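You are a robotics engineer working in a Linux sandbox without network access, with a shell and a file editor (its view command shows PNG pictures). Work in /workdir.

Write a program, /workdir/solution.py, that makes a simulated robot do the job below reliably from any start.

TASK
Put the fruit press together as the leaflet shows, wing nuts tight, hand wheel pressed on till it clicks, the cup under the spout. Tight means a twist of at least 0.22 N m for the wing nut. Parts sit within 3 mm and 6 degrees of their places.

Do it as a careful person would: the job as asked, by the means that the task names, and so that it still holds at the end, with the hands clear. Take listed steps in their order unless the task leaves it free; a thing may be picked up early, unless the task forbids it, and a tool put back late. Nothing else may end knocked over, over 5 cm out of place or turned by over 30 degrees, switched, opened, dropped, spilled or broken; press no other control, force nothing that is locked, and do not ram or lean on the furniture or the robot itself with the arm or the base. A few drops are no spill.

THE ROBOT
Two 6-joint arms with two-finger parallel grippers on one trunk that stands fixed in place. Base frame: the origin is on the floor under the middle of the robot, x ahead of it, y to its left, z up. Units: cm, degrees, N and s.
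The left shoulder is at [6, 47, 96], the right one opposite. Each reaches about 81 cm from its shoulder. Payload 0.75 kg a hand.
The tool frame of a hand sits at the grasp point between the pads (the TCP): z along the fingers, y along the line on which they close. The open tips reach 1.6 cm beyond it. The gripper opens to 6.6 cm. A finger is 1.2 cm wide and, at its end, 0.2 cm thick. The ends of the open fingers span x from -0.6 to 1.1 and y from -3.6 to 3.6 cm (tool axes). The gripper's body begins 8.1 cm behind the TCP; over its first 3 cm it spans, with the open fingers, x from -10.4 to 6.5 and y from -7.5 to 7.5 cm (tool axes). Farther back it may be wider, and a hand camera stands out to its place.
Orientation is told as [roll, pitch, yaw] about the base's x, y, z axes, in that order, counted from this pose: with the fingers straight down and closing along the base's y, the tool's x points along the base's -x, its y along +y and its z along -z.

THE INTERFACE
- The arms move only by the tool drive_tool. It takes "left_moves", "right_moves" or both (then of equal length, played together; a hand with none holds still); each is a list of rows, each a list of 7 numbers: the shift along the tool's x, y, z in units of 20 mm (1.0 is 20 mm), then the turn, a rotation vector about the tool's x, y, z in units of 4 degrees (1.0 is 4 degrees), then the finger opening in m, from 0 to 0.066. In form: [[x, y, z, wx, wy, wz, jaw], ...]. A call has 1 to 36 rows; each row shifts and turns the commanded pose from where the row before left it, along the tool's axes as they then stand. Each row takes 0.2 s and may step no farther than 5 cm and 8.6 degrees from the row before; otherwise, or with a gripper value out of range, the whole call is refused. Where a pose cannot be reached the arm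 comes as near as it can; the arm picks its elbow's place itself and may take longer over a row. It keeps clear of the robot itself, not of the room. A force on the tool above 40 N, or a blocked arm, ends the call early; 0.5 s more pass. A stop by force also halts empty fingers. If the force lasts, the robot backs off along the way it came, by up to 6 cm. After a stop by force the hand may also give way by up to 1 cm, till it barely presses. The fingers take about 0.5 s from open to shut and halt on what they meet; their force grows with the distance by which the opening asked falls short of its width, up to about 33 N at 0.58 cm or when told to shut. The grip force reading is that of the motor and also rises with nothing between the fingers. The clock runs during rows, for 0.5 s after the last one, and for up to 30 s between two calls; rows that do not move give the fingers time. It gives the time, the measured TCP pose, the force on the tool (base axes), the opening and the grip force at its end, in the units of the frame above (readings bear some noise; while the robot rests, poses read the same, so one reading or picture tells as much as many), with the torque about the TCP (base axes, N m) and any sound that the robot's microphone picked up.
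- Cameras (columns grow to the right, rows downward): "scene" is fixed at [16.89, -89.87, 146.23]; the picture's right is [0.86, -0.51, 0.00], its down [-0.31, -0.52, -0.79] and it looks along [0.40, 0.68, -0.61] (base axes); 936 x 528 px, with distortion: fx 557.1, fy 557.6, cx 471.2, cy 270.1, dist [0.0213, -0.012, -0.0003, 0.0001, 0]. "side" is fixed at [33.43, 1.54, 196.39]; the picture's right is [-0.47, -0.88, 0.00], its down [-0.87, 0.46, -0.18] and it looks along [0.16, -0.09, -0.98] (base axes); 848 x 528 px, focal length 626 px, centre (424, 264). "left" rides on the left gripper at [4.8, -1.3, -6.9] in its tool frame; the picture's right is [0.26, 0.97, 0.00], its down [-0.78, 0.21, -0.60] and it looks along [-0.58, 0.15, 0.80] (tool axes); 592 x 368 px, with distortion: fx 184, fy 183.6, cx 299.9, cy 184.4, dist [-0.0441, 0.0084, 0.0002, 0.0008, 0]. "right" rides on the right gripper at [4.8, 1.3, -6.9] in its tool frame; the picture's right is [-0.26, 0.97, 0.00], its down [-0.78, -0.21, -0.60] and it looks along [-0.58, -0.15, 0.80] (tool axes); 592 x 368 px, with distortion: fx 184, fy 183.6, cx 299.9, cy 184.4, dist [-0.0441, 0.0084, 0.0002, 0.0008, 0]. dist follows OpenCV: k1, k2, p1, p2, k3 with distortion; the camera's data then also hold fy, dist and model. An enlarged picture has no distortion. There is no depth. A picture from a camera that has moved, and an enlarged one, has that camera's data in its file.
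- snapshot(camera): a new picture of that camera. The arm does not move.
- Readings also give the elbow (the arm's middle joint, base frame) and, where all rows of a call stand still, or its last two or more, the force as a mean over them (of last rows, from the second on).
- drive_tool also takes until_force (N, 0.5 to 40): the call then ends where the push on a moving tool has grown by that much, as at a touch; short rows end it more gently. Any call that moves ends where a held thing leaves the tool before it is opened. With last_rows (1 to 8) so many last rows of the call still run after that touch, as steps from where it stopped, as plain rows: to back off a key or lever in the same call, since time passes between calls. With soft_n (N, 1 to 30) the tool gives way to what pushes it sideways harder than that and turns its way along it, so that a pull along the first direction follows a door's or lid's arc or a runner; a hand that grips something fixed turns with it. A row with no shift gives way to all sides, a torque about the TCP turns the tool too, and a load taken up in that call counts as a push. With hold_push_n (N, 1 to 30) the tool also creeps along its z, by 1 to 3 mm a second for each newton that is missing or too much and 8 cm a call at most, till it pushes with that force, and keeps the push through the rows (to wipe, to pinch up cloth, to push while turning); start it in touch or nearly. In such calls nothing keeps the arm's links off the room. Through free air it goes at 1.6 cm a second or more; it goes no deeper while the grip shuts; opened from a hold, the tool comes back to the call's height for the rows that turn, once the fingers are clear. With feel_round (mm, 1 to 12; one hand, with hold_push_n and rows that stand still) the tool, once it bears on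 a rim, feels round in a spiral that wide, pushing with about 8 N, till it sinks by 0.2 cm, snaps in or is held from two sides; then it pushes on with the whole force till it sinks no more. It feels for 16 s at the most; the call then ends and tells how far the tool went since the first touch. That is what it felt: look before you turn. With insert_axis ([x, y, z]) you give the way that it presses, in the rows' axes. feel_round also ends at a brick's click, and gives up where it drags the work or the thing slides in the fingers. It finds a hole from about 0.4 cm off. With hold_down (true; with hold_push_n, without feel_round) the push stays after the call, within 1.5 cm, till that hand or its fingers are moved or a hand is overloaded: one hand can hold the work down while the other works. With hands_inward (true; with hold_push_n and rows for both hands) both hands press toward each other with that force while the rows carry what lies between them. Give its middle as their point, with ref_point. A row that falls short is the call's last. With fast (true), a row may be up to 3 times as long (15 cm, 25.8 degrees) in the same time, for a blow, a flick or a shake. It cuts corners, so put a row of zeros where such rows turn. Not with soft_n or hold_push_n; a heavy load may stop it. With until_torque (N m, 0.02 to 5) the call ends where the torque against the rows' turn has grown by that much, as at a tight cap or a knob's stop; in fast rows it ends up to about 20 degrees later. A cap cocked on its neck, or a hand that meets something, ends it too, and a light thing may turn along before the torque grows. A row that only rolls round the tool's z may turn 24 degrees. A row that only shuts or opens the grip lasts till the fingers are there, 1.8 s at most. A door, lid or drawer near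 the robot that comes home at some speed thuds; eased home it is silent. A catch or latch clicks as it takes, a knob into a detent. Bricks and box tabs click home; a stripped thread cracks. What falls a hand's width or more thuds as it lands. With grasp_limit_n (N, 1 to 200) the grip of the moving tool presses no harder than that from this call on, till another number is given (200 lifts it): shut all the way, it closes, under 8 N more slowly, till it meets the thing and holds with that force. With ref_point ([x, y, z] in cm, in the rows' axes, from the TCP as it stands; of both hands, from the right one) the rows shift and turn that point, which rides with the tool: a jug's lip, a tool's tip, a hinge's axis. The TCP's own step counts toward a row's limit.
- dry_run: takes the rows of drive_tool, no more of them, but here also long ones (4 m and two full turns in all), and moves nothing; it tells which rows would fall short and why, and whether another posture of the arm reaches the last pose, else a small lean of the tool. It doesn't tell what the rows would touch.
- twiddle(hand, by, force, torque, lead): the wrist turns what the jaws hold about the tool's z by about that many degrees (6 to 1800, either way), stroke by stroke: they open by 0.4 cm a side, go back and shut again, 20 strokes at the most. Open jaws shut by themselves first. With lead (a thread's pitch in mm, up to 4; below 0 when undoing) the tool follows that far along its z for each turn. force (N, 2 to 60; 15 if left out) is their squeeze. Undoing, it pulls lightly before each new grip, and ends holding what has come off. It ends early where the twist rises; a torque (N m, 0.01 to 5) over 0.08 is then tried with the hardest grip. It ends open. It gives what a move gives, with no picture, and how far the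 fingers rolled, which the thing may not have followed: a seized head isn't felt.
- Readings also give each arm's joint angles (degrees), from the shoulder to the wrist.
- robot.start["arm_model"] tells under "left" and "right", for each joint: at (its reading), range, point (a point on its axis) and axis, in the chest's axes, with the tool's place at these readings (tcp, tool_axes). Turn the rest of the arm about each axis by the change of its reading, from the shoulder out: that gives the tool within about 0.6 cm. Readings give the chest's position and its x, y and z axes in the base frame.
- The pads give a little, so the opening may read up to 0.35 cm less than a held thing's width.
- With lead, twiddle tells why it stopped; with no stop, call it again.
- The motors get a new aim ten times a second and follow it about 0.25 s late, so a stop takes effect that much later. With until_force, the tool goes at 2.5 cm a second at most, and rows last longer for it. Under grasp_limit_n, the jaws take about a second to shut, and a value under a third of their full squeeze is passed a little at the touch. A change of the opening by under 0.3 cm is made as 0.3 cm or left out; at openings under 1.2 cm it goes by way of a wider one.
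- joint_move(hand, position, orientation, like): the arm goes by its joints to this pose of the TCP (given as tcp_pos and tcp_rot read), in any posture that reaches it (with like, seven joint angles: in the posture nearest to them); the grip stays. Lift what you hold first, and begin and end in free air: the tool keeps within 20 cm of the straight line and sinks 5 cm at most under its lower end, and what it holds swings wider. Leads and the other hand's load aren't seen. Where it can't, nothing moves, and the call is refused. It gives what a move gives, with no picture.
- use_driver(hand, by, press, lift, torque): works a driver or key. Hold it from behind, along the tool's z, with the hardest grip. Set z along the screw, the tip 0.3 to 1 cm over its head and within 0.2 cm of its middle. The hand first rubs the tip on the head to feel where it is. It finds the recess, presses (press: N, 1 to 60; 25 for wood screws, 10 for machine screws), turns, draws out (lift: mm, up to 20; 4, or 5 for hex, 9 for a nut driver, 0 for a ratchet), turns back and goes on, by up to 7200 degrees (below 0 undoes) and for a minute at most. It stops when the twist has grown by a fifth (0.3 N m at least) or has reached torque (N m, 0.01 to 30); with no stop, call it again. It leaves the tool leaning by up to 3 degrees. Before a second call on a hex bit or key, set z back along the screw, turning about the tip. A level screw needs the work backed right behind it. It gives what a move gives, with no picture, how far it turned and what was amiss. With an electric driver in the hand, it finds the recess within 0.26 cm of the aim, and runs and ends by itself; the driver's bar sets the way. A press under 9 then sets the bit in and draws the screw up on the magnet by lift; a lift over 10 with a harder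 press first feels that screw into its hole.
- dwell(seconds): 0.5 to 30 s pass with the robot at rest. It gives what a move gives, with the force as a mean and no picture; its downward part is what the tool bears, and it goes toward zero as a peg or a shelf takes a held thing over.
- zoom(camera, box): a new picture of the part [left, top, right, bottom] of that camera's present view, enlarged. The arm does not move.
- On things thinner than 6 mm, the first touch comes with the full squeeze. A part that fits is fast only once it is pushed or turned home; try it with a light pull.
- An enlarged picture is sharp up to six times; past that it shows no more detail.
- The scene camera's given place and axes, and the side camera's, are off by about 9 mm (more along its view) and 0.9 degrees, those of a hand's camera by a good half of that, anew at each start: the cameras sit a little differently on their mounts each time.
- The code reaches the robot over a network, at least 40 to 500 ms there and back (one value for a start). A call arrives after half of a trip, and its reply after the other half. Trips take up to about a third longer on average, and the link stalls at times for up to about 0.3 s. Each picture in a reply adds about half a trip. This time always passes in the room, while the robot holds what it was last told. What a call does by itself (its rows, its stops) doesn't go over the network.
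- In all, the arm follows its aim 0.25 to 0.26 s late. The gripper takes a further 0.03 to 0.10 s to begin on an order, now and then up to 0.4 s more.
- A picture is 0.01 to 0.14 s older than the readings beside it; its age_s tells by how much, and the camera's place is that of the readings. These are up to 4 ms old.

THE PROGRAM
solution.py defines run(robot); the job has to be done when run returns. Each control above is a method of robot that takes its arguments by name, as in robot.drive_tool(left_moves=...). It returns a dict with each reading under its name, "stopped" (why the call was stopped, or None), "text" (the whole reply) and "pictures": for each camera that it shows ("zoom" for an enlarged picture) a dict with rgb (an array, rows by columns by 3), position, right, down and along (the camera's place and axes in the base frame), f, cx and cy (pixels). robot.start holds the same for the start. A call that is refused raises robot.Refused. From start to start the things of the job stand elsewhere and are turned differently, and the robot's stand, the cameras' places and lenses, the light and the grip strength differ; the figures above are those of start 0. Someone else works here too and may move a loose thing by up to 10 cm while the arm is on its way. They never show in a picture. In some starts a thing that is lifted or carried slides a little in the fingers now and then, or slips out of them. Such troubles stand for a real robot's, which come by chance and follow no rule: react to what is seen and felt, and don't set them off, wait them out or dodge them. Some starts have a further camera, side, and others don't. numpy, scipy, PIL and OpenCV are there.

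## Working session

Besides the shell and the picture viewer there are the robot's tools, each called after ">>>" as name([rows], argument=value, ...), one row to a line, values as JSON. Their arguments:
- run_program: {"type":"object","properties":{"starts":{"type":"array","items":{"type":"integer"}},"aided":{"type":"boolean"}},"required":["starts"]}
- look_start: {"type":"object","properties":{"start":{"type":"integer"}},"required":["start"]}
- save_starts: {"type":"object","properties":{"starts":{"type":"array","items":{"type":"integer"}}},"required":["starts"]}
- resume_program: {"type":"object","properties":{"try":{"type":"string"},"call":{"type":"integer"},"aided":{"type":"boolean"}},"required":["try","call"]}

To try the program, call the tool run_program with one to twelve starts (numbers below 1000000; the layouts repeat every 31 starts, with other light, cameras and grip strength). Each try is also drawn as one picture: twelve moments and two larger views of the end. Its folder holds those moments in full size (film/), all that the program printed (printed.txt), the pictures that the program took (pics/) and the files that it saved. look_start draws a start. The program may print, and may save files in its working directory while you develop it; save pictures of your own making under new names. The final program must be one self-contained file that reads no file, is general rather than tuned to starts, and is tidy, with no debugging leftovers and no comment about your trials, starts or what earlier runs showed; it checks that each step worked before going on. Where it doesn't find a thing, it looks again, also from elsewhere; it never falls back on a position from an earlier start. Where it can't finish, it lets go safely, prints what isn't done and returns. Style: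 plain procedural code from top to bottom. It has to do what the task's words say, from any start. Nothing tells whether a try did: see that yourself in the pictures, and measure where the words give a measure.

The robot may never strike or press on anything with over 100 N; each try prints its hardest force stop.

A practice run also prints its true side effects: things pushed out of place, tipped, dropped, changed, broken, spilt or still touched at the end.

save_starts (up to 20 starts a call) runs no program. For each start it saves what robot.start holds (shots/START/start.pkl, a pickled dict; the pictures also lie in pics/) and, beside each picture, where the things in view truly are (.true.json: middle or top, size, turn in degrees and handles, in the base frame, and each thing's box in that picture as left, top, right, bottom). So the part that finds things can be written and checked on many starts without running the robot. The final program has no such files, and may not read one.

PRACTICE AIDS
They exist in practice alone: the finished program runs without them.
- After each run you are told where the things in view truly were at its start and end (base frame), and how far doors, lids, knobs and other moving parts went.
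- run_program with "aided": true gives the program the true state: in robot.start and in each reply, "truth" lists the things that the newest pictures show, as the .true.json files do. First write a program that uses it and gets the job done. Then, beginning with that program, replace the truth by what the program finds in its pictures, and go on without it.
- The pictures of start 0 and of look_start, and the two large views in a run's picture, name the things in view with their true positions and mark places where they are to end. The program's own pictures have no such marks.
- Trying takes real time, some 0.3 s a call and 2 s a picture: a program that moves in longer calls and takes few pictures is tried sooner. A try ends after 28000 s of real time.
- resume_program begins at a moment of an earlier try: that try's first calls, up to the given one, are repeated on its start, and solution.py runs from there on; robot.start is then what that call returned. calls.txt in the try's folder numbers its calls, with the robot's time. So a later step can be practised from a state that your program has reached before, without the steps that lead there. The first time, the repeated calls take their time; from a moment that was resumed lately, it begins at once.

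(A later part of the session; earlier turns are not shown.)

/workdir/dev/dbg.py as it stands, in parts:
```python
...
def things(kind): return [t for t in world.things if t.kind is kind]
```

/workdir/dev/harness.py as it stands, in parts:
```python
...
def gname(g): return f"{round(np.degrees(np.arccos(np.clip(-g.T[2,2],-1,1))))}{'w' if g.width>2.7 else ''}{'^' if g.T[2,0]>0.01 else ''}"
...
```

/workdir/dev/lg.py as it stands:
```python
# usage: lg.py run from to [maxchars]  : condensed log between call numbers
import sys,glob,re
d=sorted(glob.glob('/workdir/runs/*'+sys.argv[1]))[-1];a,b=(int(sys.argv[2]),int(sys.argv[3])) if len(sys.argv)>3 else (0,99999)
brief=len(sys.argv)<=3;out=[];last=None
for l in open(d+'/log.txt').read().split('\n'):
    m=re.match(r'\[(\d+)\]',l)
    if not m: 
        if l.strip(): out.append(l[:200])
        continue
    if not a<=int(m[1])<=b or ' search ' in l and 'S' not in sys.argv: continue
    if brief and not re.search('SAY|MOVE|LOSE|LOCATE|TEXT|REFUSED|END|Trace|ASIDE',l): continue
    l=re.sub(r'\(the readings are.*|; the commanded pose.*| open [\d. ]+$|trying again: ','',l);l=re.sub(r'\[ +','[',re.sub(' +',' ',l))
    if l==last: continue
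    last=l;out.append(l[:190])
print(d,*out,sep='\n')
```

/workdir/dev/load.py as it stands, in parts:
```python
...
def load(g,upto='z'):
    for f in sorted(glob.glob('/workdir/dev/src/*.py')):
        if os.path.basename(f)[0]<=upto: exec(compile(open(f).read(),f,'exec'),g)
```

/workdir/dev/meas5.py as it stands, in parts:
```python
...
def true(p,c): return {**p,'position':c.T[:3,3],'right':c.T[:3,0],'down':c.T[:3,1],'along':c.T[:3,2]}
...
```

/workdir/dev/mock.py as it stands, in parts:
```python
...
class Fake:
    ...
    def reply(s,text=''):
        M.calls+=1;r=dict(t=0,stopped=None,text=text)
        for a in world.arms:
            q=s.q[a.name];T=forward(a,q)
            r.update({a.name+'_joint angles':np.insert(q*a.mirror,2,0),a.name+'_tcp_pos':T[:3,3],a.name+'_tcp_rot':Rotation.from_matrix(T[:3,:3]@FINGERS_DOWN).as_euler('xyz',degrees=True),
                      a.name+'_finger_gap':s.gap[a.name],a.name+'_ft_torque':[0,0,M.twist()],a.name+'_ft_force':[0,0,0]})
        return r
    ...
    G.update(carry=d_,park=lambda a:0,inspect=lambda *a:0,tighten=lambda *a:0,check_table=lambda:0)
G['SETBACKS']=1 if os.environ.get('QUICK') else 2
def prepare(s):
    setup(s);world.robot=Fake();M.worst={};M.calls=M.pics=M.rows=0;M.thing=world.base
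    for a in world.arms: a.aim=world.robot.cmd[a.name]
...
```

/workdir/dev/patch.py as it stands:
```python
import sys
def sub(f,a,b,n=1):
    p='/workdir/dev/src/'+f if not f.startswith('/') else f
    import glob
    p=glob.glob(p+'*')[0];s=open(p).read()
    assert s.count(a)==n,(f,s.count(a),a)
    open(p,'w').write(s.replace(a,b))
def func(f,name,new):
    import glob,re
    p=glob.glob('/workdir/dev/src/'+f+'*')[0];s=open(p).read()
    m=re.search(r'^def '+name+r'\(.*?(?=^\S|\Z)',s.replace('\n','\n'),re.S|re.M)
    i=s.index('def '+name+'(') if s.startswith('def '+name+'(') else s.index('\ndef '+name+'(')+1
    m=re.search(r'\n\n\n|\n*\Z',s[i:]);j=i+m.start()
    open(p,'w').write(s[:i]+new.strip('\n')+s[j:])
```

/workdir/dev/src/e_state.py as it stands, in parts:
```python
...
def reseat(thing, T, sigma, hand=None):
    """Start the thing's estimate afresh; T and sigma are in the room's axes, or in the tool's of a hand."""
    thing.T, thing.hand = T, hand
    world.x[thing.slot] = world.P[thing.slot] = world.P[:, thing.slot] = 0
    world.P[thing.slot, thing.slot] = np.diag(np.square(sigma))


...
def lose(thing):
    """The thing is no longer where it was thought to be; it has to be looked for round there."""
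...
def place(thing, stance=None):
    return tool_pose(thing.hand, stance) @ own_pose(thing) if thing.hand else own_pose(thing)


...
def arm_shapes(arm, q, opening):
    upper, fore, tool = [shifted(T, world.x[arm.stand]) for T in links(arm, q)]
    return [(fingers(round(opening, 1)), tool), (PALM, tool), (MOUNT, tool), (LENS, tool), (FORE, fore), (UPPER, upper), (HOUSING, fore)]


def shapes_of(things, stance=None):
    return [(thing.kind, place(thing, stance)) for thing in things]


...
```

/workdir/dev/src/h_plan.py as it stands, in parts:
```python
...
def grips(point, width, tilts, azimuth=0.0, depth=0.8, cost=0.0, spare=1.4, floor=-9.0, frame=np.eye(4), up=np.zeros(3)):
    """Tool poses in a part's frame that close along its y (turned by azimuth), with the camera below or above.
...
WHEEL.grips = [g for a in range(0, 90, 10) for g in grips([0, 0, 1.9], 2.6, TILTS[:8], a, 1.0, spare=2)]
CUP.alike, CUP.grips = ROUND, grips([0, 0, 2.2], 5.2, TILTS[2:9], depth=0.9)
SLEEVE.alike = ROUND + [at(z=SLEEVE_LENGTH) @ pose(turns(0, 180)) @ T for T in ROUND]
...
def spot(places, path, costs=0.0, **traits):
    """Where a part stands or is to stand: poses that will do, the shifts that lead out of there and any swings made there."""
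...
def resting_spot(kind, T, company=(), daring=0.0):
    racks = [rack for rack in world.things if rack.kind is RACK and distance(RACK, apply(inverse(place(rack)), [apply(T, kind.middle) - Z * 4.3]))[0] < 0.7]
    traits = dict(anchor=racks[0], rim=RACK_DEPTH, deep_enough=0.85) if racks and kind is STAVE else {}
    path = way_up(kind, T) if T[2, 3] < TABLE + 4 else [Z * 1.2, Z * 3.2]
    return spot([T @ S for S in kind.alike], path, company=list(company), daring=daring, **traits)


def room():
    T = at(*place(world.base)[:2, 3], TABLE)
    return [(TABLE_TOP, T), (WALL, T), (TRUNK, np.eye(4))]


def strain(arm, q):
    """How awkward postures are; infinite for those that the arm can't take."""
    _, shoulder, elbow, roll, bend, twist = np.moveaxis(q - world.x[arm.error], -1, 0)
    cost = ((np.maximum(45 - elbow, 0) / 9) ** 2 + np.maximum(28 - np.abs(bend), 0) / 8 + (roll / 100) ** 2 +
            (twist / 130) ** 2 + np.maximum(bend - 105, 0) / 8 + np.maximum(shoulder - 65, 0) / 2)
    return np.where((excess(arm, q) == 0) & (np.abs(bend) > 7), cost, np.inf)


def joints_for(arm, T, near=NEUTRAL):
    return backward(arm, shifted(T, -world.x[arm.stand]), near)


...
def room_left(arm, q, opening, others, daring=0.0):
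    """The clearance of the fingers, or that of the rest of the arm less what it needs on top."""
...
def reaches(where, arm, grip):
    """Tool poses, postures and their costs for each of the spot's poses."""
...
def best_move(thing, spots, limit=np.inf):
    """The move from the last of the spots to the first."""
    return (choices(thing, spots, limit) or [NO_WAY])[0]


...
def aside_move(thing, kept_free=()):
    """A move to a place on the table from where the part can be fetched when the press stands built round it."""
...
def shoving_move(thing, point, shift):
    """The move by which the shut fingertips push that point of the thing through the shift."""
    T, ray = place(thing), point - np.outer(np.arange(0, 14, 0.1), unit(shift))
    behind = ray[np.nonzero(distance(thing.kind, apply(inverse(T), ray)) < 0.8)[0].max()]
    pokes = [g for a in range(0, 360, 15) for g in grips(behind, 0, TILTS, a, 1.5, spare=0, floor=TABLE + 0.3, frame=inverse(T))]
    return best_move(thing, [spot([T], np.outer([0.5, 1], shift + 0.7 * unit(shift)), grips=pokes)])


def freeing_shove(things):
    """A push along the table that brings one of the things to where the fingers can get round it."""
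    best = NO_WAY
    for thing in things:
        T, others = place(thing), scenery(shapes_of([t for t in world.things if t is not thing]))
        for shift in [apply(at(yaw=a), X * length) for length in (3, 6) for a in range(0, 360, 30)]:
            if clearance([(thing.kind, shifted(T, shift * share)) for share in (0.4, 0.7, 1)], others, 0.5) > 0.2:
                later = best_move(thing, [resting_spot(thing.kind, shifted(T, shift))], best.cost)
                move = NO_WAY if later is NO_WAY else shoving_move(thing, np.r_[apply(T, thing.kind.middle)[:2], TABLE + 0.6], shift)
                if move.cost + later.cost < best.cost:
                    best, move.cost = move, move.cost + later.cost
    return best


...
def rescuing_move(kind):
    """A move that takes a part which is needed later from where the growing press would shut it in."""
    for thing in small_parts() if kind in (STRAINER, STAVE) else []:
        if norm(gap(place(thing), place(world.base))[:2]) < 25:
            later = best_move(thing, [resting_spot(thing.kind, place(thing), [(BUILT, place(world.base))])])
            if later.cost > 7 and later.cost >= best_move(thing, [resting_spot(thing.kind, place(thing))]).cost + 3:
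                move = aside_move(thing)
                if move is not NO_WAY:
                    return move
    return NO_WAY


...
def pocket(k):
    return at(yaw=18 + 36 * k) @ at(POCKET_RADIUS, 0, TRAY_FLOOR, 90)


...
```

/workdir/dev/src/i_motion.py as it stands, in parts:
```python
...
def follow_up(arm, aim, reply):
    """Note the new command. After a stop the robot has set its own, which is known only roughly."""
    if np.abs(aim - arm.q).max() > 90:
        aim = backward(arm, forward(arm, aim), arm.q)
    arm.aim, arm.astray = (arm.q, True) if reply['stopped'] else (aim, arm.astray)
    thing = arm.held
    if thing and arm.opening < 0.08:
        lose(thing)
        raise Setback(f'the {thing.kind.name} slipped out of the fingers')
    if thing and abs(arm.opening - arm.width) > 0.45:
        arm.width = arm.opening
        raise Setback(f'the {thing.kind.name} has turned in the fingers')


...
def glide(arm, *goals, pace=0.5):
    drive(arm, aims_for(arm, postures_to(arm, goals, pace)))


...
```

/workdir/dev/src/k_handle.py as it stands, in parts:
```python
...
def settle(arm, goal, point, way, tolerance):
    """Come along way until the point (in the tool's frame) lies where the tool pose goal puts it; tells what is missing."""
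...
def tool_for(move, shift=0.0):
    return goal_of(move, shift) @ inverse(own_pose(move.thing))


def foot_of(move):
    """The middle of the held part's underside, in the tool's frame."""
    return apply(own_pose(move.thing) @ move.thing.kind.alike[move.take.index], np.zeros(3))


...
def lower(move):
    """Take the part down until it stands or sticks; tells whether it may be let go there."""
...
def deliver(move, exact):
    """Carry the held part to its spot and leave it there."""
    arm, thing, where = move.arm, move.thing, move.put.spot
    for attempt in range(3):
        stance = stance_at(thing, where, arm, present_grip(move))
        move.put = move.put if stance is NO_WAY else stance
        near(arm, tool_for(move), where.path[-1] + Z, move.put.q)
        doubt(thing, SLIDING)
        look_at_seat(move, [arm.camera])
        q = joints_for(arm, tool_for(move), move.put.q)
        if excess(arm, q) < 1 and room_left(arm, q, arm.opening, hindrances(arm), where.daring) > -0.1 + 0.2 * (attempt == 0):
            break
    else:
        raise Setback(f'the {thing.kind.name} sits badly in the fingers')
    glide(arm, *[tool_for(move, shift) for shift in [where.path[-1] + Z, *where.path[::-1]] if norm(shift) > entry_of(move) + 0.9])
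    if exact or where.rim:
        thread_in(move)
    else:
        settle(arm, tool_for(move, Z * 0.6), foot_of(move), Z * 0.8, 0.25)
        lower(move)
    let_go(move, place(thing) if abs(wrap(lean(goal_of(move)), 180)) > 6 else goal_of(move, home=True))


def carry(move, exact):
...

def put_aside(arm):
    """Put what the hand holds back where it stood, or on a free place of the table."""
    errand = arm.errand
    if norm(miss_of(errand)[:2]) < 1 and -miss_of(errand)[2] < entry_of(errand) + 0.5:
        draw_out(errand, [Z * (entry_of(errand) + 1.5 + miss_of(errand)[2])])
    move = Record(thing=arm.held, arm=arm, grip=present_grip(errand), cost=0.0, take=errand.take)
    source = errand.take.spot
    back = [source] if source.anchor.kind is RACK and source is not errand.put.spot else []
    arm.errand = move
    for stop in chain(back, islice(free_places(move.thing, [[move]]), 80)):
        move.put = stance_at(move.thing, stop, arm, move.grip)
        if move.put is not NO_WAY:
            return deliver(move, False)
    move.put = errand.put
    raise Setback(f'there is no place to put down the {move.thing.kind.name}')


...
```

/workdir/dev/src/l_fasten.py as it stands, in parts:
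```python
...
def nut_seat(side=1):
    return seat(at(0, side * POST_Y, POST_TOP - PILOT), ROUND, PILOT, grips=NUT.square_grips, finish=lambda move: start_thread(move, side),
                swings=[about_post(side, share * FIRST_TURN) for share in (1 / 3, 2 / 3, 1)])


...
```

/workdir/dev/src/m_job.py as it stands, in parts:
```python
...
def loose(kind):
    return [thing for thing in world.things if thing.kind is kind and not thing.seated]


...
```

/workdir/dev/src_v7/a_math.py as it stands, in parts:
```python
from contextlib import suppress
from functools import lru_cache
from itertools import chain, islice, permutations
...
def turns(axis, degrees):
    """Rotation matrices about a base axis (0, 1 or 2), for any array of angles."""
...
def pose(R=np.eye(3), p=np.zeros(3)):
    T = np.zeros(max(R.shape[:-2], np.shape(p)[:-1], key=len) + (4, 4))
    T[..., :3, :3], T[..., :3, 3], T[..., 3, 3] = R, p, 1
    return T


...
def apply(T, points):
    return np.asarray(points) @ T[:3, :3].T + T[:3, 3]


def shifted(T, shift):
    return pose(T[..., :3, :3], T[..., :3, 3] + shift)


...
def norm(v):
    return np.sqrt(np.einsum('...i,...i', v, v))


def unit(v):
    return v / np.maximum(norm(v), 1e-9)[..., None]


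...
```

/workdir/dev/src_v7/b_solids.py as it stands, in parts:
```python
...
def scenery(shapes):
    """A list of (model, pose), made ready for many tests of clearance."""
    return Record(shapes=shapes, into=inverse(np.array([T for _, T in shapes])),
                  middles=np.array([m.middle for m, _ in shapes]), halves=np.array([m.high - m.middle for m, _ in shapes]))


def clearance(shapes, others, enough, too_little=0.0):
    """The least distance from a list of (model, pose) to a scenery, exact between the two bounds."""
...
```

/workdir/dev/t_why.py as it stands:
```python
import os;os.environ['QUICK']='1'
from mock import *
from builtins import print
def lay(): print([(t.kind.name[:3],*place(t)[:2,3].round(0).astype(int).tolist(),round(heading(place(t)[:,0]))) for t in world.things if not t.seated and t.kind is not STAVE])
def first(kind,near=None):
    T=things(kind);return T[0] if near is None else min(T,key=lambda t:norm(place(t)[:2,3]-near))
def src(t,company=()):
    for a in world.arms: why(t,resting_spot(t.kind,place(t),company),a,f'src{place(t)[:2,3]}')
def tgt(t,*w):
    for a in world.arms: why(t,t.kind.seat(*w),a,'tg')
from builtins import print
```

View /workdir/pics/tmp.jpg

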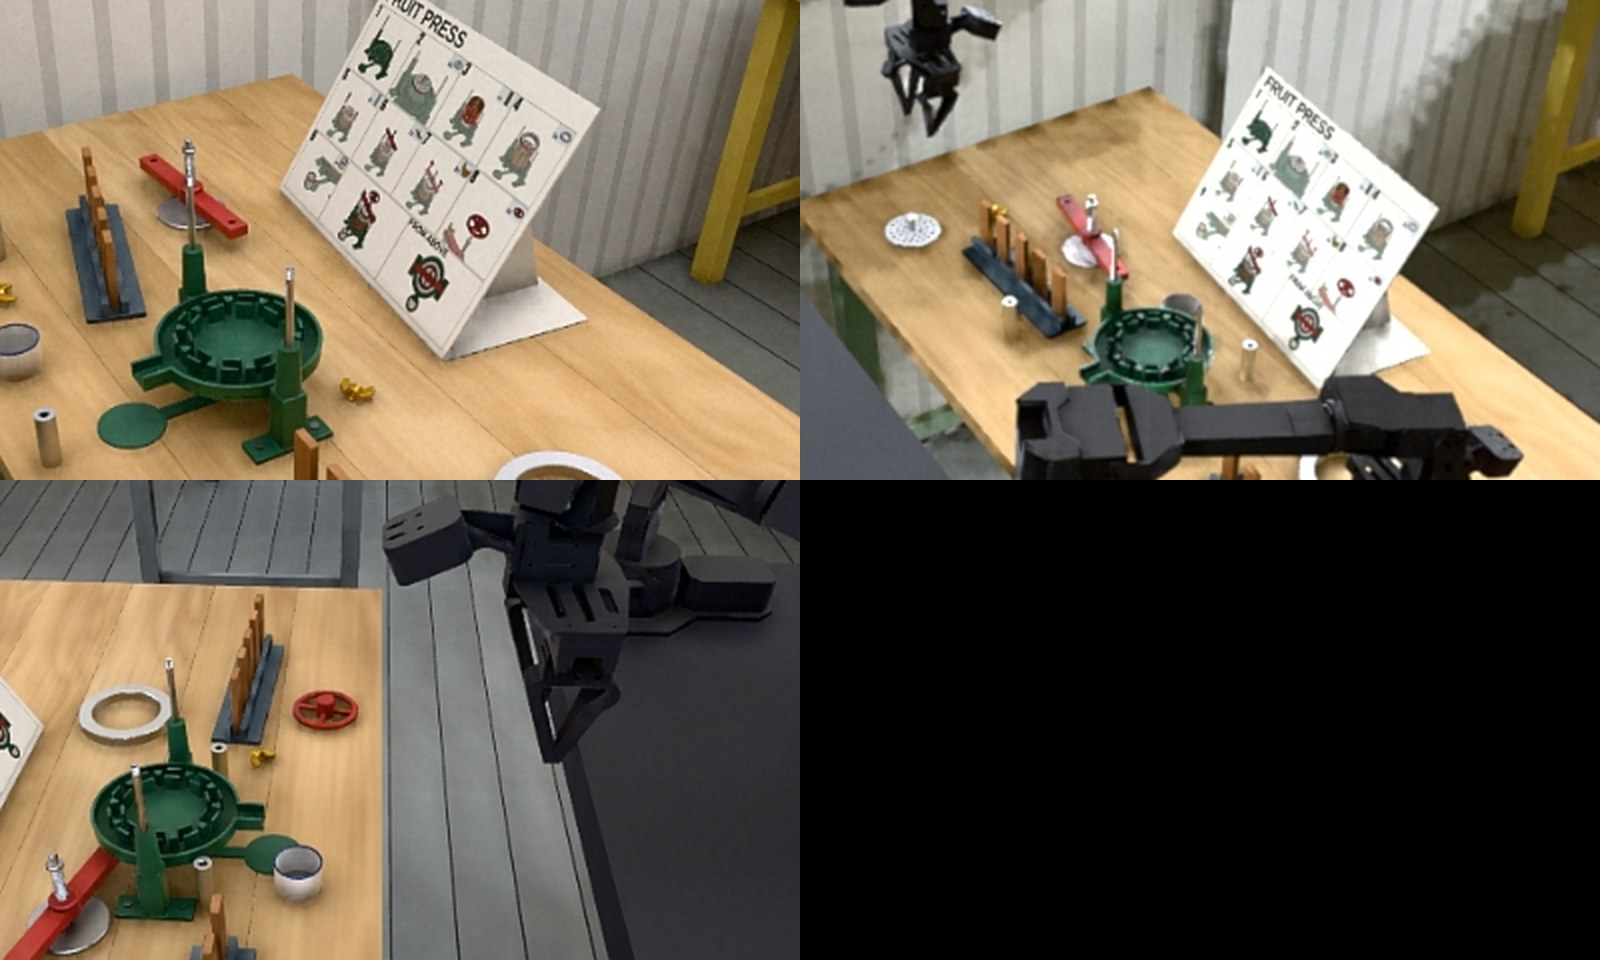

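```bash
cd /workdir/dev; cat > t_sh2.py <<'EOF'
from t_why import *
prepare(13);c=first(CUP);src(c);world.things.remove(first(YOKE));print('no yoke');src(c)
world.things=[t for t in world.things if t.kind is not STAVE];print('no staves');src(c);src(c,[(BUILT,place(world.base))])
prepare(0);n=first(NUT,(69,-18));world.things=[t for t in world.things if t.kind in(BASE,LEAFLET,RACK) or t is n]
arm=world.arms[0];p=apply(place(n),NUT.middle);p[2]=74.5
oth=[t for t in world.things if t is not n];O=list(zip([t.kind.name for t in oth]+['table','wall','trunk'],shapes_of(oth)+room()))
for off in ([0,0,0],[1,1.6,0],[-1.5,0,0],[0,-1.5,0]):
  R=[]
  for az in range(0,360,10):
    for tilt in range(10,90,5):
      for roll in range(0,360,30):
        Rm=turns(2,az)@turns(1,180-tilt)@turns(2,roll);T=pose(Rm,p+off-Rm@[0.38,0,1.5]);q=joints_for(arm,T)
        if np.isfinite(strain(arm,q)):
            sh=arm_shapes(arm,q,0)[:5];d=room_left(arm,q,0,scenery([o for _,o in O]),2)-2
            R.append((d,az,tilt,roll,q,sh))
  R.sort(key=lambda r:-r[0]);print(off,len(R))
  for d,az,tilt,roll,q,sh in R[:4]:
    print('  ',round(d,2),az,tilt,roll,q.round(0),min((round(clearance([a],scenery([o]),2),2),NAMES[i]+'/'+on) for i,a in enumerate(sh) for on,o in O))
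EOF
python t_sh2.py
```

```text
src[65.8  8. ] right 
src[65.8  8. ] left 42w:fing/base-0.7 42w^:palm/base-1.5 50w:palm/base-1.5 50w^:palm/base-1.5 58w:palm/base-1.5 58w^:mount/table-2.9 66w:palm/base-2.3 66w^:mount/table-2.9 74w:palm/stave-2.9 74w^:fore/stave-3.2
no yoke
src[65.8  8. ] right 
src[65.8  8. ] left 42w:fing/base-0.7 42w^:palm/base-1.5 50w:palm/base-1.5 50w^:palm/base-1.5 58w:palm/base-1.5 58w^:mount/table-2.9 66w:palm/base-2.3 66w^:mount/table-2.9 74w:palm/stave-2.9 74w^:fore/stave-3.2
no staves
src[65.8  8. ] right 
src[65.8  8. ] left 42w:fing/base-0.7 42w^:palm/base-1.5 50w:palm/base-1.5 50w^:palm/base-1.5 58w:palm/base-1.5 58w^:mount/table-2.9 66w:palm/base-2.3 66w^:mount/table-2.9 74w:lens/table-2.0 74w^:mount/table-2.9
src[65.8  8. ] right 
src[65.8  8. ] left 42w:fing/base-0.7 42w^:palm/base-1.5 50w:palm/base-1.5 50w^:palm/base-1.5 58w:palm/base-1.5 58w^:mount/table-2.9 66w:palm/base-2.3 66w^:mount/table-2.9 74w:lens/table-2.0 74w^:mount/table-2.9
[0, 0, 0] 567
   -1.0 50 40 120 [19. 69. 42. 32. 38. 69.] (np.float64(0.03), 'lens/base')
   -1.0 50 40 210 [  19.   67.   45. -147.  -37.  -22.] (np.float64(-0.33), 'palm/base')
   -1.01 40 35 90 [22. 69. 39. 16. 40. 62.] (np.float64(-0.51), 'lens/base')
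   -1.07 50 45 120 [18. 67. 49. 44. 32. 57.] (np.float64(-0.57), 'lens/base')
[1, 1.6, 0] 303
   -1.21 50 55 240 [  19.   68.   52. -109.  -27.  -28.] (np.float64(-0.71), 'mount/base')
   -1.41 40 50 90 [22. 66. 52. 48. 19. 32.] (np.float64(-0.91), 'lens/base')
   -1.42 40 45 0 [ 22.  68.  45.  29.  26. -39.] (np.float64(-0.92), 'palm/base')
   -1.45 50 50 240 [  19.   69.   47. -126.  -29.  -11.] (np.float64(-0.95), 'mount/base')
[-1.5, 0, 0] 830
   -1.0 60 45 150 [17. 67. 48. 49. 40. 75.] (np.float64(-0.33), 'palm/base')
   -1.0 60 50 270 [  16.   66.   54. -119.  -37.    3.] (np.float64(-0.39), 'mount/base')
   -1.0 60 55 60 [ 15.  67.  54.  71.  38. -37.] (np.float64(-0.48), 'lens/base')
   -1.0 60 55 270 [  16.   66.   57. -106.  -37.   -9.] (np.float64(-0.47), 'palm/table')
[0, -1.5, 0] 669
   -1.0 30 35 0 [ 23.  66.  45.   7.  35. -12.] (np.float64(-0.5), 'palm/base')
   -1.0 40 35 120 [20. 66. 44. 19. 37. 89.] (np.float64(-0.2), 'palm/base')
   -1.0 40 40 120 [20. 64. 52. 27. 29. 80.] (np.float64(-0.28), 'palm/base')
   -1.0 50 35 210 [  19.   69.   40. -154.  -44.  -15.] (np.float64(-0.2), 'palm/base')
```

```bash
cd /workdir/dev; cat > t_sh2.py <<'EOF'
from t_why import *
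prepare(13);c=first(CUP)
def test(label):
  for z,depth in ((2.2,0.9),(3.0,1.3),(3.3,1.5)):
    CUP.grips=[g for a in (0,4,8) for g in grips([0,0,z],5.2,range(38,67,4),a,depth)]
    out=[]
    for comp in ([],[(BUILT,place(world.base))]):
      for d in (0,.25,.5,.75):
        m=best_move(c,[resting_spot(CUP,place(c),comp,d)]);out.append('-' if m is NO_WAY else f'{gname(m.grip)}:{m.cost:.1f}')
    print(label,z,depth,*out,flush=True)
test('all')
world.things.remove(first(YOKE));test('noyoke')
EOF
python t_sh2.py
```

```text
all 2.2 0.9 - - - - - - - -
all 3.0 1.3 - - - 38w:6.6 - - - -
all 3.3 1.5 - - - 38w:7.2 - - - -
noyoke 2.2 0.9 - - - - - - - -
noyoke 3.0 1.3 - - 66w:9.0 38w:6.6 - - - -
noyoke 3.3 1.5 - 66w:10.9 66w:7.3 66w:5.7 - - - 66w:9.1
```

```bash
cd /workdir/dev; cat > t_sh2.py <<'EOF'
from t_why import *
prepare(13);c=first(CUP);print(place(c)[:3,3]-place(world.base)[:3,3])
def test(label):
  for z,depth in ((3.3,1.0),):
    CUP.grips=[g for a in (0,6) for g in grips([0,2.55,z],0.3,range(-66,67,6),a,depth)]
    out=[]
    for comp in ([],[(BUILT,place(world.base))]):
      for d in (0,.25,.5,.75):
        m=best_move(c,[resting_spot(CUP,place(c),comp,d)]);out.append('-' if m is NO_WAY else f'{gname(m.grip)}:{m.cost:.1f}')
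    print(label,z,depth,*out,flush=True)
test('all')
world.things.remove(first(YOKE));test('noyoke')
EOF
python t_sh2.py; python lg.py 051_start75 | head; python - <<'EOF'
import json,glob
for s in (13,):
    for f in glob.glob(f'/workdir/shots/{s}/pics/*.true.json'):
        for t in json.load(open(f)):
            if 'cup' in t['name']: print(f[-20:],t)
EOF
```

```text
[10.8  8.   0. ]
all 3.3 1.0 48^:8.0 48^:4.4 42:3.2 42:2.7 - - - 48:8.9
noyoke 3.3 1.0 60:6.8 48:4.0 42:3.2 42:2.7 66:7.8 66:4.8 54:3.7 54:3.4
/workdir/runs/051_start75
[52] MOVE nut right 80w cost 10.2 [50.55 -13.24] relay [36.1 -7.55] idx 0
[56] SAY the nut has shifted
[58] MOVE sleeve right 45 cost 12.5 [66.43 -6.37] relay [38.91 12. ] idx 7
[93] MOVE strainer left 42 cost 1.4 [42.47 50.05] direct idx 29
[130] MOVE stave right 58w cost 2.8 [46.66 -44.27] direct idx 1
[185] MOVE stave left 58w cost 9.3 [49.78 38.64] direct idx 73
[209] TEXT drive_tool None right hand out of reach, approached as far as the arm can: row 12 (row 12: the arm can't take that pose from this posture; short by 2.1 cm and 4.0 degrees)
[209] REFUSED drive_tool row 1 steps farther than a row can; nothing moved
[209] SAY the robot refused a moveTraceback (most recent call last):
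  File "<stdin>", line 5, in <module>
TypeError: string indices must be integers, not 'str'
```

```bash
cd /workdir/dev; cat > p16.py <<'EOF'
from patch import *
func('h_','freeing_shove','''
def within_grasp(thing, T, limit=np.inf):
    """Whether the fingers could get round the thing at that pose, with only the press in their way."""
    where = resting_spot(thing.kind, T, daring=0.5)
    where.known['others'] = scenery(shapes_of([world.base]) + room())
    return best_move(thing, [where], limit) is not NO_WAY


def raking_move(thing):
    """A move in which the foot of a stave sweeps the thing along the table, to where it can be grasped."""
    T, best = place(thing), NO_WAY
    others = scenery(shapes_of([t for t in world.things if t is not thing]))
    for yaw in range(0, 360, 15):
        behind = at(*apply(T, thing.kind.middle)[:2], TABLE + 0.4, yaw) @ at(y=-thing.kind.radius - 1)
        shift = behind[:3, 1] * 7

        def slides(kind, start):
            return clearance([(kind, shifted(start, shift * share)) for share in (0, 0.3, 0.6, 1)], others, 0.5) > 0.3

        places = [behind @ at(x) @ pose(rot([lean_x, lean_y, 0])) for x in (0, -0.6, 0.6) for lean_x in (0, -12, 12) for lean_y in (0, -10, 10)]
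        places = [start @ S for start in places if slides(STAVE, start) for S in HALVES]
        if places and slides(thing.kind, shifted(T, shift / 7)) and within_grasp(thing, shifted(T, shift * 0.8), 6):
            target = spot(places, [Z * 1.5, Z * 3], swings=[at(*shift / 2), at(*shift)], finish=partial(rake, thing, shift))
            for stave in loose(STAVE):
                best = min(best, best_move(stave, [target, resting_spot(STAVE, place(stave))], best.cost), key=lambda move: move.cost)
    return best
''')
sub('a_',"from functools import lru_cache","from functools import lru_cache, partial")
sub('h_',"""                move = aside_move(thing)
                if move""","""                move = aside_move(thing) if within_grasp(thing, place(thing)) else raking_move(thing)
                if move""")
sub('h_',"CUP.alike, CUP.grips = ROUND, grips([0, 0, 2.2], 5.2, TILTS[2:9], depth=0.9)","CUP.alike = ROUND\nCUP.grips = grips([0, 0, 2.2], 5.2, TILTS[2:9], depth=0.9) + grips([0, 2.55, 3.3], 0.3, range(-66, 67, 6), depth=1.0, cost=7, spare=1.6)")
sub('i_',"if thing and arm.opening < 0.08:","if thing and (arm.opening < 0.08 < arm.width - 0.3 or 'left the tool' in reply['text'] and arm.opening < 0.08):")
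sub('k_',"""        settle(arm, tool_for(move, Z * 0.6), foot_of(move), Z * 0.8, 0.25)
        lower(move)
""","""        settle(arm, tool_for(move, Z * 0.6), foot_of(move), Z * 0.8, 0.25)
        if where.finish:
            return where.finish(move)
        lower(move)
""")
sub('k_',"def put_aside(arm):",'''def rake(thing, shift, move):
    """Sweep the thing along the table with the held stave, and put the stave back."""
    glide(move.arm, tool_for(move), tool_for(move, shift), tool_for(move, 0.8 * shift), tool_for(move, 0.8 * shift + 3 * Z), pace=0.3)
    reseat(thing, shifted(place(thing), 0.8 * shift), STANDING)
    lose(thing)
    put_aside(move.arm)


def put_aside(arm):''')
EOF
python p16.py; cat > t_sh2.py <<'EOF'
from t_why import *
prepare(0);n=first(NUT,(69,-18));t0=time.process_time();print(within_grasp(n,place(n)))
m=raking_move(n);print(m.cost,time.process_time()-t0)
if m is not NO_WAY: print(m.arm.name,gname(m.grip),m.put.q.round(0),m.put.spot.places[m.put.index].round(2),m.put.spot.swings[-1][:3,3],place(m.thing)[:3,3])
EOF
python t_sh2.py
```

```text
False
inf 5.817581114
```

```bash
cd /workdir/dev; cat > t_sh2.py <<'EOF'
from t_why import *
prepare(0);thing=first(NUT,(69,-18));T=place(thing)
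others = scenery(shapes_of([t for t in world.things if t is not thing]))
for yaw in range(0, 360, 15):
        behind = at(*apply(T, thing.kind.middle)[:2], TABLE + 0.4, yaw) @ at(y=-thing.kind.radius - 1)
        shift = behind[:3, 1] * 7
        def slides(kind, start):
            return clearance([(kind, shifted(start, shift * share)) for share in (0, 0.3, 0.6, 1)], others, 0.5) > 0.3
        places = [behind @ at(x) @ pose(rot([lean_x, lean_y, 0])) for x in (0, -0.6, 0.6) for lean_x in (0, -12, 12) for lean_y in (0, -10, 10)]
        places = [start @ S for start in places if slides(STAVE, start) for S in HALVES]
        w=resting_spot(NUT,shifted(T,shift*0.8),daring=0.5);w.known['others'] = scenery(shapes_of([world.base]) + room())
        c=best_move(thing,[w]).cost;m=NO_WAY
        if places:
            target = spot(places, [Z * 1.5, Z * 3], swings=[at(*shift / 2), at(*shift)]);m=best_move(first(STAVE),[target])
        print(yaw,shift.round(1),len(places),slides(NUT,shifted(T,shift/7)),round(c,1),round(m.cost,1),m is not NO_WAY and gname(m.grip))
EOF
python t_sh2.py
```

```text
0 [0. 7. 0.] 24 True inf inf False
15 [-1.8  6.8  0. ] 8 True inf inf False
30 [-3.5  6.1  0. ] 2 True inf inf False
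45 [-4.9  4.9  0. ] 0 True inf inf False
60 [-6.1  3.5  0. ] 0 True inf inf False
75 [-6.8  1.8  0. ] 2 True inf inf False
90 [-7.  0.  0.] 8 False inf inf False
105 [-6.8 -1.8  0. ] 22 False inf inf False
120 [-6.1 -3.5  0. ] 42 False inf inf False
135 [-4.9 -4.9  0. ] 48 False 11.7 inf False
150 [-3.5 -6.1  0. ] 54 True 7.5 inf False
165 [-1.8 -6.8  0. ] 44 True 6.0 inf False
180 [-0. -7.  0.] 32 True 7.4 inf False
195 [ 1.8 -6.8  0. ] 22 True 5.8 inf False
210 [ 3.5 -6.1  0. ] 18 True 9.4 inf False
225 [ 4.9 -4.9  0. ] 18 True inf inf False
240 [ 6.1 -3.5  0. ] 18 True inf inf False
255 [ 6.8 -1.8  0. ] 20 True inf inf False
270 [ 7. -0.  0.] 18 True inf inf False
285 [6.8 1.8 0. ] 30 True inf inf False
300 [6.1 3.5 0. ] 44 True inf inf False
315 [4.9 4.9 0. ] 48 True inf inf False
330 [3.5 6.1 0. ] 54 True inf inf False
345 [1.8 6.8 0. ] 42 True inf inf False
```

```bash
cd /workdir/dev; cat > t_sh2.py <<'EOF'
from t_why import *
prepare(0);thing=first(NUT,(69,-18));T=place(thing)
others = scenery(shapes_of([t for t in world.things if t is not thing]))
for yaw in range(135, 226, 15):
        behind = at(*apply(T, thing.kind.middle)[:2], TABLE + 0.3, yaw) @ at(y=-thing.kind.radius - 1.2)
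        shift = behind[:3, 1] * 7
        def slides(kind, start):
            return clearance([(kind, shifted(start, shift * share)) for share in (0, 0.3, 0.6, 1)], others, 0.5) > 0.3
        out=[]
        for spin in (0,20,-20,40,-40):
          P=[(lx,ly) for lx in range(-45,46,15) for ly in range(-60,61,10)]
          places=[behind@at(yaw=spin)@pose(turns(0,lx)@turns(1,ly)) for lx,ly in P]
          places=[shifted(S,Z*(TABLE+0.3-apply(S,STAVE.skin)[:,2].min())) for S in places]
          ok=[i for i,S in enumerate(places) if slides(STAVE,S)]
          target = spot([places[i]@S for i in ok for S in HALVES], [Z * 1.5, Z * 3],np.repeat([norm(np.array(P[i])*[1,.5])/15 for i in ok],2), swings=[at(*shift / 2), at(*shift)]);m=best_move(first(STAVE),[target])
          if m is not NO_WAY: out.append(f'{spin}:{m.cost:.1f} {gname(m.grip)} {P[ok[m.put.index//2]]}')
        print(yaw,shift.round(1),*out,sep=' | ',flush=True)
EOF
time python t_sh2.py
```

```text
135 | [-4.9 -4.9  0. ] | 0:7.4 50 (-45, -50) | 20:6.6 66 (-45, -40) | -20:4.1 50w (0, -30) | 40:7.2 58 (-45, -20) | -40:5.1 50w (15, -40)
150 | [-3.5 -6.1  0. ] | 0:5.2 24 (-45, -20) | 20:5.3 42 (-45, -20) | -20:5.0 50 (-45, -50) | 40:5.7 33 (-45, 0) | -40:3.9 24w (-15, -30)
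165 | [-1.8 -6.8  0. ] | 0:5.9 33 (-45, -20) | 20:5.3 12 (-45, 10) | -20:4.4 33 (-45, -30) | 40:4.6 24 (-45, 20) | -40:4.8 42w (-15, -30)
180 | [-0. -7.  0.] | 0:6.3 50 (-45, -20) | 20:3.8 0 (-45, 30) | -20:4.9 0 (-45, 0) | 40:3.7 0w (-30, 40) | -40:5.5 33w (-30, -20)
195 | [ 1.8 -6.8  0. ] | 0:4.8 24 (-45, 10) | 20:5.6 33 (-45, 20) | -20:4.2 0 (-45, 10) | 40:4.2 24 (-15, 40) | -40:5.2 0 (-45, 0)
210 | [ 3.5 -6.1  0. ] | 0:7.5 24 (-45, 20) | 20:8.6 24 (-30, 40) | -20:7.5 33 (-45, 0) | 40:2.6 0w (0, 50) | -40:4.2 0 (-45, 10)
225 | [ 4.9 -4.9  0. ] | 0:8.7 33 (-30, 30) | 20:6.5 0w (0, 50) | -20:8.4 50 (-45, 0) | 40:4.5 33w (-15, 50) | -40:7.7 42 (-45, -10)
real	0m22.634s
user	0m22.443s
sys	0m0.179s
```

```bash
cd /workdir/dev; cat > p17.py <<'EOF'
from patch import *
func('h_','raking_move','''
def raking_move(thing):
    """A move in which the foot of a stave sweeps the thing along the table, to where it can be grasped."""
    T, best = place(thing), NO_WAY
    others, own = scenery(shapes_of([t for t in world.things if t is not thing])), scenery(shapes_of([thing]))
    for yaw in range(0, 360, 15):
        behind = at(*apply(T, thing.kind.middle)[:2], TABLE, yaw) @ at(y=-thing.kind.radius - 1.3)
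        shift = behind[:3, 1] * 7.5

        def slides(kind, start):
            return clearance([(kind, shifted(start, shift * share)) for share in (0, 0.3, 0.6, 1)], others, 0.5) > 0.3

        if slides(thing.kind, shifted(T, shift / 7)) and within_grasp(thing, shifted(T, shift * 0.8), 8):
            places = [behind @ pose(turns(0, -ahead) @ turns(1, aside)) @ S for ahead in (0, 15, 30, 45) for aside in range(-30, 31, 10) for S in HALVES]
            places = [shifted(S, Z * (TABLE + 0.3 - apply(S, STAVE.skin)[:, 2].min())) for S in places]
            places = [S for S in places if slides(STAVE, S) and clearance([(STAVE, S)], own, 0.5) > 0.2]
            if places:
                target = spot(places, [Z * 1.5, Z * 3], np.array([6 * abs(S[2, 0]) for S in places]), swings=[at(*shift / 2), at(*shift)],
                              finish=partial(rake, thing, shift))
                for stave in loose(STAVE):
                    best = min(best, best_move(stave, [target, resting_spot(STAVE, place(stave))], best.cost), key=lambda move: move.cost)
    return best
''')
EOF
python p17.py; cat > t_sh2.py <<'EOF'
from t_why import *
prepare(0);n=first(NUT,(69,-18));t0=time.process_time();print(within_grasp(n,place(n)))
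m=raking_move(n);print(m.cost,time.process_time()-t0)
if m is not NO_WAY: print(m.arm.name,gname(m.grip),m.put.q.round(0),m.put.spot.places[m.put.index].round(2),m.put.spot.swings[-1][:3,3],place(m.thing)[:3,3])
EOF
python t_sh2.py; sed -i "s/^G\['SETBACKS'\]=/def loc_(t): world.things.append(t);return True\nG['locate']=loc_\nG['SETBACKS']=/" mock.py; (python mock.py 0 > /tmp/f1.txt 2>&1 & python mock.py 19 > /tmp/f2.txt 2>&1; wait; cat /tmp/f1.txt /tmp/f2.txt)
```

```text
False
3.0450998760832766 11.274190617999999
right 33 [ 12.  63.  48.  60.  46. -24.] [[  0.97  -0.18   0.18  68.81]
 [  0.26   0.68  -0.68 -13.9 ]
 [ -0.     0.71   0.71  74.63]
 [  0.     0.     0.     1.  ]] [ 1.94 -7.24  0.  ] [ 56.  -29.6  74.8]
0 [ 60. -10.] sta:r33:3>! str:l12:5> sta:r66w:11 sta:l0:7> sta:l24w:7> sta:l12w:9> {no arm can bring the nut to its place yoke@choose_move} {no arm can bring the nut to its place yoke@choose_move} {no arm can bring the nut to its place yoke@choose_move} {giving up: the nut could not be put in its place; not done: the left wing nut, the right wing nut, the hand wheel, the cup yoke@fasten} | 468 calls 3372 rows 247 pics 116 s {'sta:held/nut@glide<rake': -0.5, 'sta:fing/stave@run_up<settle': -0.2, 'sta:fing/stave@glide<shove': -0.5}
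19 [65.  0.] str:l0:14> str:r58^:10 sta:r58w:23 {the stave sits askew stave@} {no arm can bring the stave to its place stave@choose_move} {the stave sits askew stave@} {no arm can bring the stave to its place stave@choose_move} {the stave sits askew stave@} {no arm can bring the stave to its place stave@choose_move} {giving up: the stave could not be put in its place; not done: the staves, the hoop, the left sleeve, the right sleeve, the yoke, the left wing nut, the right wing nut, the hand wheel, the cup stave@fill_pockets} | 71 calls 517 rows 61 pics 43 s 
```

```bash
cd /workdir/dev; cat > t_sh2.py <<'EOF'
from t_why import *
prepare(0);world.things=[t for t in world.things if t.kind in(BASE,LEAFLET,RACK,NUT)];n=first(NUT,(42,18))
for side in (1,-1):
  for a in world.arms:
    w=nut_seat(side);g=NUT.square_grips
    for gr in g[:2]:
        tools=w.places@gr.T;Q=joints_for(a,tools);c=strain(a,Q)
        for k in np.nonzero(np.isfinite(c))[0]:
            print(side,a.name,gname(gr),k,Q[k].round(0),*[joints_for(a,m@tools[k],Q[k])[3:].round(0) for m in w.swings],reaches(w,a,gr)[2][k].round(1))
EOF
python t_sh2.py | head -70; cat > t_sh3.py <<'EOF'
from t_why import *
prepare(19);st=first(STAVE)
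for k in (0,9,1,8):
  for inward in (8,16,22):
    home=place(world.base)@pocket(k);reseat(st,home@pose(turns(0,-inward),Z*1.1),STANDING)
    top = max(apply(place(st), [Z * 0.9, Z * (STAVE_LENGTH - 0.9)]), key=lambda point: point[2])
    shift = (home[:3, 3] - top) * [1, 1, 0];m=shoving_move(st, top, shift + 0.25 * unit(shift))
    print(k,inward,round(m.cost,1),m is not NO_WAY and (m.arm.name,m.take.q.round(0)))
EOF
python t_sh3.py
```

```text
1 right 90w^ 7 [ 56.  67.  36. -97.  63. -75.] [-91.  86. -83.] [-88. 107. -83.] [-85. 126. -81.] inf
1 right 90w^ 8 [  53.   57.   58. -111.   52.  -58.] [-92.  73. -82.] [-89.  96. -83.] [-87. 116. -82.] inf
1 right 90w^ 9 [  50.   51.   70. -129.   43.  -42.] [-99.  61. -72.] [-91.  84. -83.] [-88. 105. -83.] inf
1 right 90w^ 10 [  45.   48.   76. -154.   37.  -21.] [-114.   50.  -55.] [-92.  71. -82.] [-90.  94. -83.] inf
1 right 90w^ 12 [ 36.  48.  76. 149.  38.  25.] [ 22. -36. 162.] [ 63. -49. 127.] [ 87. -69.  98.] inf
1 right 90w^ 13 [ 31.  52.  68. 126.  45.  45.] [172.  35.   6.] [ 43. -41. 145.] [ 76. -57. 114.] inf
1 right 90w^ 14 [ 28.  58.  55. 108.  54.  61.] [145.  39.  29.] [ 17. -36. 166.] [ 60. -47. 130.] inf
1 right 90w 7 [ 56.  67.  36.  83. -63. -76.] [ 90. -86. -83.] [  92. -107.  -83.] [  95. -126.  -82.] inf
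1 right 90w 8 [ 53.  56.  58.  70. -52. -59.] [ 88. -73. -83.] [ 91. -96. -83.] [  93. -116.  -83.] inf
1 right 90w 9 [ 50.  50.  70.  51. -43. -42.] [ 81. -61. -72.] [ 89. -84. -83.] [  92. -105.  -83.] inf
1 right 90w 10 [ 45.  47.  77.  27. -36. -22.] [ 67. -50. -56.] [ 88. -71. -83.] [ 90. -94. -83.] inf
1 right 90w 11 [ 40.  46.  78.  -3. -34.   2.] [ 48. -41. -39.] [ 79. -59. -69.] [ 89. -82. -83.] inf
1 right 90w 12 [ 36.  47.  76. -32. -37.  26.] [ 22. -36. -18.] [ 64. -48. -54.] [-93.  69.  97.] inf
1 right 90w 13 [ 31.  51.  68. -55. -44.  46.] [ -8. -34.   6.] [ 44. -40. -36.] [-103.   57.  113.] inf
1 right 90w 14 [ 28.  57.  55. -72. -54.  62.] [-36. -38.  30.] [ 17. -35. -14.] [-119.   47.  129.] inf
1 left 90w^ 1 [ -28.   58.   54. -108.   53.  -61.] [-92.  75. -83.] [-89.  98. -83.] [-86. 118. -82.] inf
1 left 90w^ 2 [ -32.   52.   67. -126.   44.  -45.] [-97.  62. -76.] [-91.  86. -83.] [-88. 107. -83.] inf
1 left 90w^ 3 [ -36.   48.   75. -149.   37.  -25.] [-111.   52.  -59.] [-92.  73. -82.] [-89.  96. -83.] inf
1 left 90w^ 5 [-46.  48.  75. 153.  37.  22.] [ 26. -36. 158.] [ 67. -50. 124.] [ 88. -71.  98.] inf
1 left 90w^ 6 [-50.  51.  69. 129.  43.  43.] [177.  34.   2.] [ 47. -41. 141.] [ 79. -59. 110.] inf
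1 left 90w^ 7 [-54.  57.  56. 110.  52.  59.] [148.  37.  26.] [ 22. -36. 162.] [ 64. -48. 127.] inf
1 left 90w 1 [-28.  58.  54.  72. -53. -62.] [ 88. -75. -83.] [ 91. -98. -83.] [  93. -118.  -83.] inf
1 left 90w 2 [-32.  51.  67.  55. -44. -46.] [ 84. -62. -77.] [ 90. -86. -83.] [  92. -107.  -83.] inf
1 left 90w 3 [-36.  48.  75.  31. -37. -26.] [ 70. -51. -60.] [ 88. -73. -83.] [ 91. -96. -83.] inf
1 left 90w 4 [-41.  46.  77.   2. -34.  -2.] [ 51. -42. -43.] [ 82. -60. -73.] [ 89. -84. -83.] inf
1 left 90w 5 [-46.  47.  75. -28. -36.  23.] [ 27. -36. -22.] [ 67. -50. -57.] [-92.  71.  97.] inf
1 left 90w 6 [-50.  50.  69. -52. -42.  44.] [ -3. -34.   2.] [ 48. -41. -40.] [-101.   59.  110.] inf
1 left 90w 7 [-54.  57.  56. -70. -52.  60.] [-32. -37.  27.] [ 22. -35. -18.] [-116.   48.  126.] inf
1 left 90w 8 [-56.  68.  33. -84. -63.  78.] [-56. -44.  46.] [ -8. -34.   7.] [-136.   40.  143.] inf
-1 right 90w^ 4 [ 47.  58.  54. -90.  89. -67.] [-87. 110. -82.] [-84. 128. -81.] [-80. 145. -78.] inf
-1 right 90w^ 5 [ 46.  49.  73. -97.  79. -57.] [-89.  99. -81.] [-86. 118. -82.] [-83. 136. -80.] inf
-1 right 90w^ 6 [  45.   43.   87. -108.   69.  -47.] [-91.  87. -65.] [-88. 108. -82.] [-85. 127. -81.] inf
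-1 right 90w^ 7 [  42.   37.   97. -123.   61.  -37.] [-99.  77. -55.] [-88.  97. -77.] [-86. 117. -82.] inf
-1 right 90w^ 8 [  37.   34.  105. -141.   55.  -24.] [-110.   68.  -46.] [-92.  85. -64.] [-88. 106. -83.] inf
-1 right 90w^ 9 [  31.   32.  109. -163.   52.  -11.] [-126.   60.  -35.] [-101.   75.  -54.] [-89.  95. -74.] 2.7
-1 right 90w^ 11 [ 19.  33. 107. 151.  54.  18.] [ 13. -52. 172.] [ 51. -59. 147.] [ 78. -74. 128.] inf
-1 right 90w^ 12 [ 14.  36. 101. 131.  58.  31.] [170.  52.   6.] [ 32. -54. 160.] [ 65. -65. 138.] inf
-1 right 90w^ 13 [ 10.  40.  92. 114.  65.  43.] [147.  54.  21.] [  9. -52. 174.] [ 48. -58. 149.] inf
-1 right 90w^ 14 [  8.  46.  80. 102.  74.  53.] [128.  59.  33.] [166.  52.   9.] [ 28. -53. 162.] inf
-1 right 90w^ 15 [ 7. 54. 64. 93. 84. 62.] [112.  67.  44.] [144.  55.  23.] [  5. -51. 177.] inf
-1 right 90w^ 16 [ 7. 66. 39. 89. 95. 75.] [100.  76.  54.] [125.  61.  35.] [162.  52.  11.] 1.9
-1 right 90w 4 [ 47.  58.  54.  90. -89. -68.] [  92. -110.  -83.] [  95. -128.  -82.] [  99. -145.  -79.] inf
-1 right 90w 5 [ 46.  48.  73.  83. -78. -58.] [ 91. -99. -82.] [  94. -118.  -83.] [  97. -136.  -81.] inf
-1 right 90w 6 [ 45.  42.  87.  72. -69. -48.] [ 89. -87. -66.] [  92. -108.  -83.] [  95. -127.  -82.] inf
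-1 right 90w 7 [ 42.  36.  97.  58. -61. -38.] [ 81. -77. -56.] [ 91. -97. -78.] [  93. -117.  -83.] inf
-1 right 90w 8 [ 37.  33. 105.  39. -55. -25.] [ 70. -67. -47.] [ 88. -85. -64.] [  92. -106.  -83.] inf
-1 right 90w 9 [ 31.  31. 109.  17. -51. -11.] [ 55. -60. -36.] [ 80. -75. -55.] [ 91. -95. -75.] 0.2
-1 right 90w 10 [ 25.  30. 110.  -7. -50.   4.] [ 36. -54. -23.] [ 68. -66. -45.] [ 87. -84. -63.] inf
-1 right 90w 11 [ 19.  32. 107. -30. -53.  19.] [ 13. -51.  -9.] [ 52. -59. -34.] [ 78. -74. -53.] inf
-1 right 90w 12 [ 14.  35. 101. -50. -58.  32.] [-10. -51.   7.] [ 32. -53. -21.] [ 65. -65. -43.] inf
-1 right 90w 13 [ 10.  39.  92. -66. -65.  44.] [-33. -53.  21.] [  9. -50.  -6.] [ 49. -57. -32.] inf
-1 right 90w 14 [  8.  45.  80. -78. -74.  54.] [-53. -59.  34.] [-14. -51.   9.] [ 29. -53. -18.] inf
-1 right 90w 15 [  7.  53.  64. -87. -84.  63.] [-68. -66.  45.] [-37. -54.  24.] [  5. -50.  -3.] inf
-1 right 90w 16 [  7.  65.  39. -91. -95.  76.] [-80. -76.  55.] [-56. -60.  36.] [-18. -51.  12.] 1.6
0 8 inf False
0 16 inf False
0 22 inf False
9 8 inf False
9 16 inf False
9 22 inf False
1 8 2.5 ('left', array([-44.,  61.,  55., -62., -33.,  53.]))
1 16 2.6 ('left', array([-44.,  60.,  46.,  69.,  29., -79.]))
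1 22 2.7 ('left', array([-45.,  61.,  45.,  69.,  29., -80.]))
8 8 2.5 ('right', array([ 44.,  61.,  55.,  62., -33., -53.]))
8 16 2.6 ('right', array([ 44.,  60.,  46., -69.,  29.,  79.]))
8 22 2.7 ('right', array([ 45.,  61.,  45., -69.,  29.,  80.]))
```

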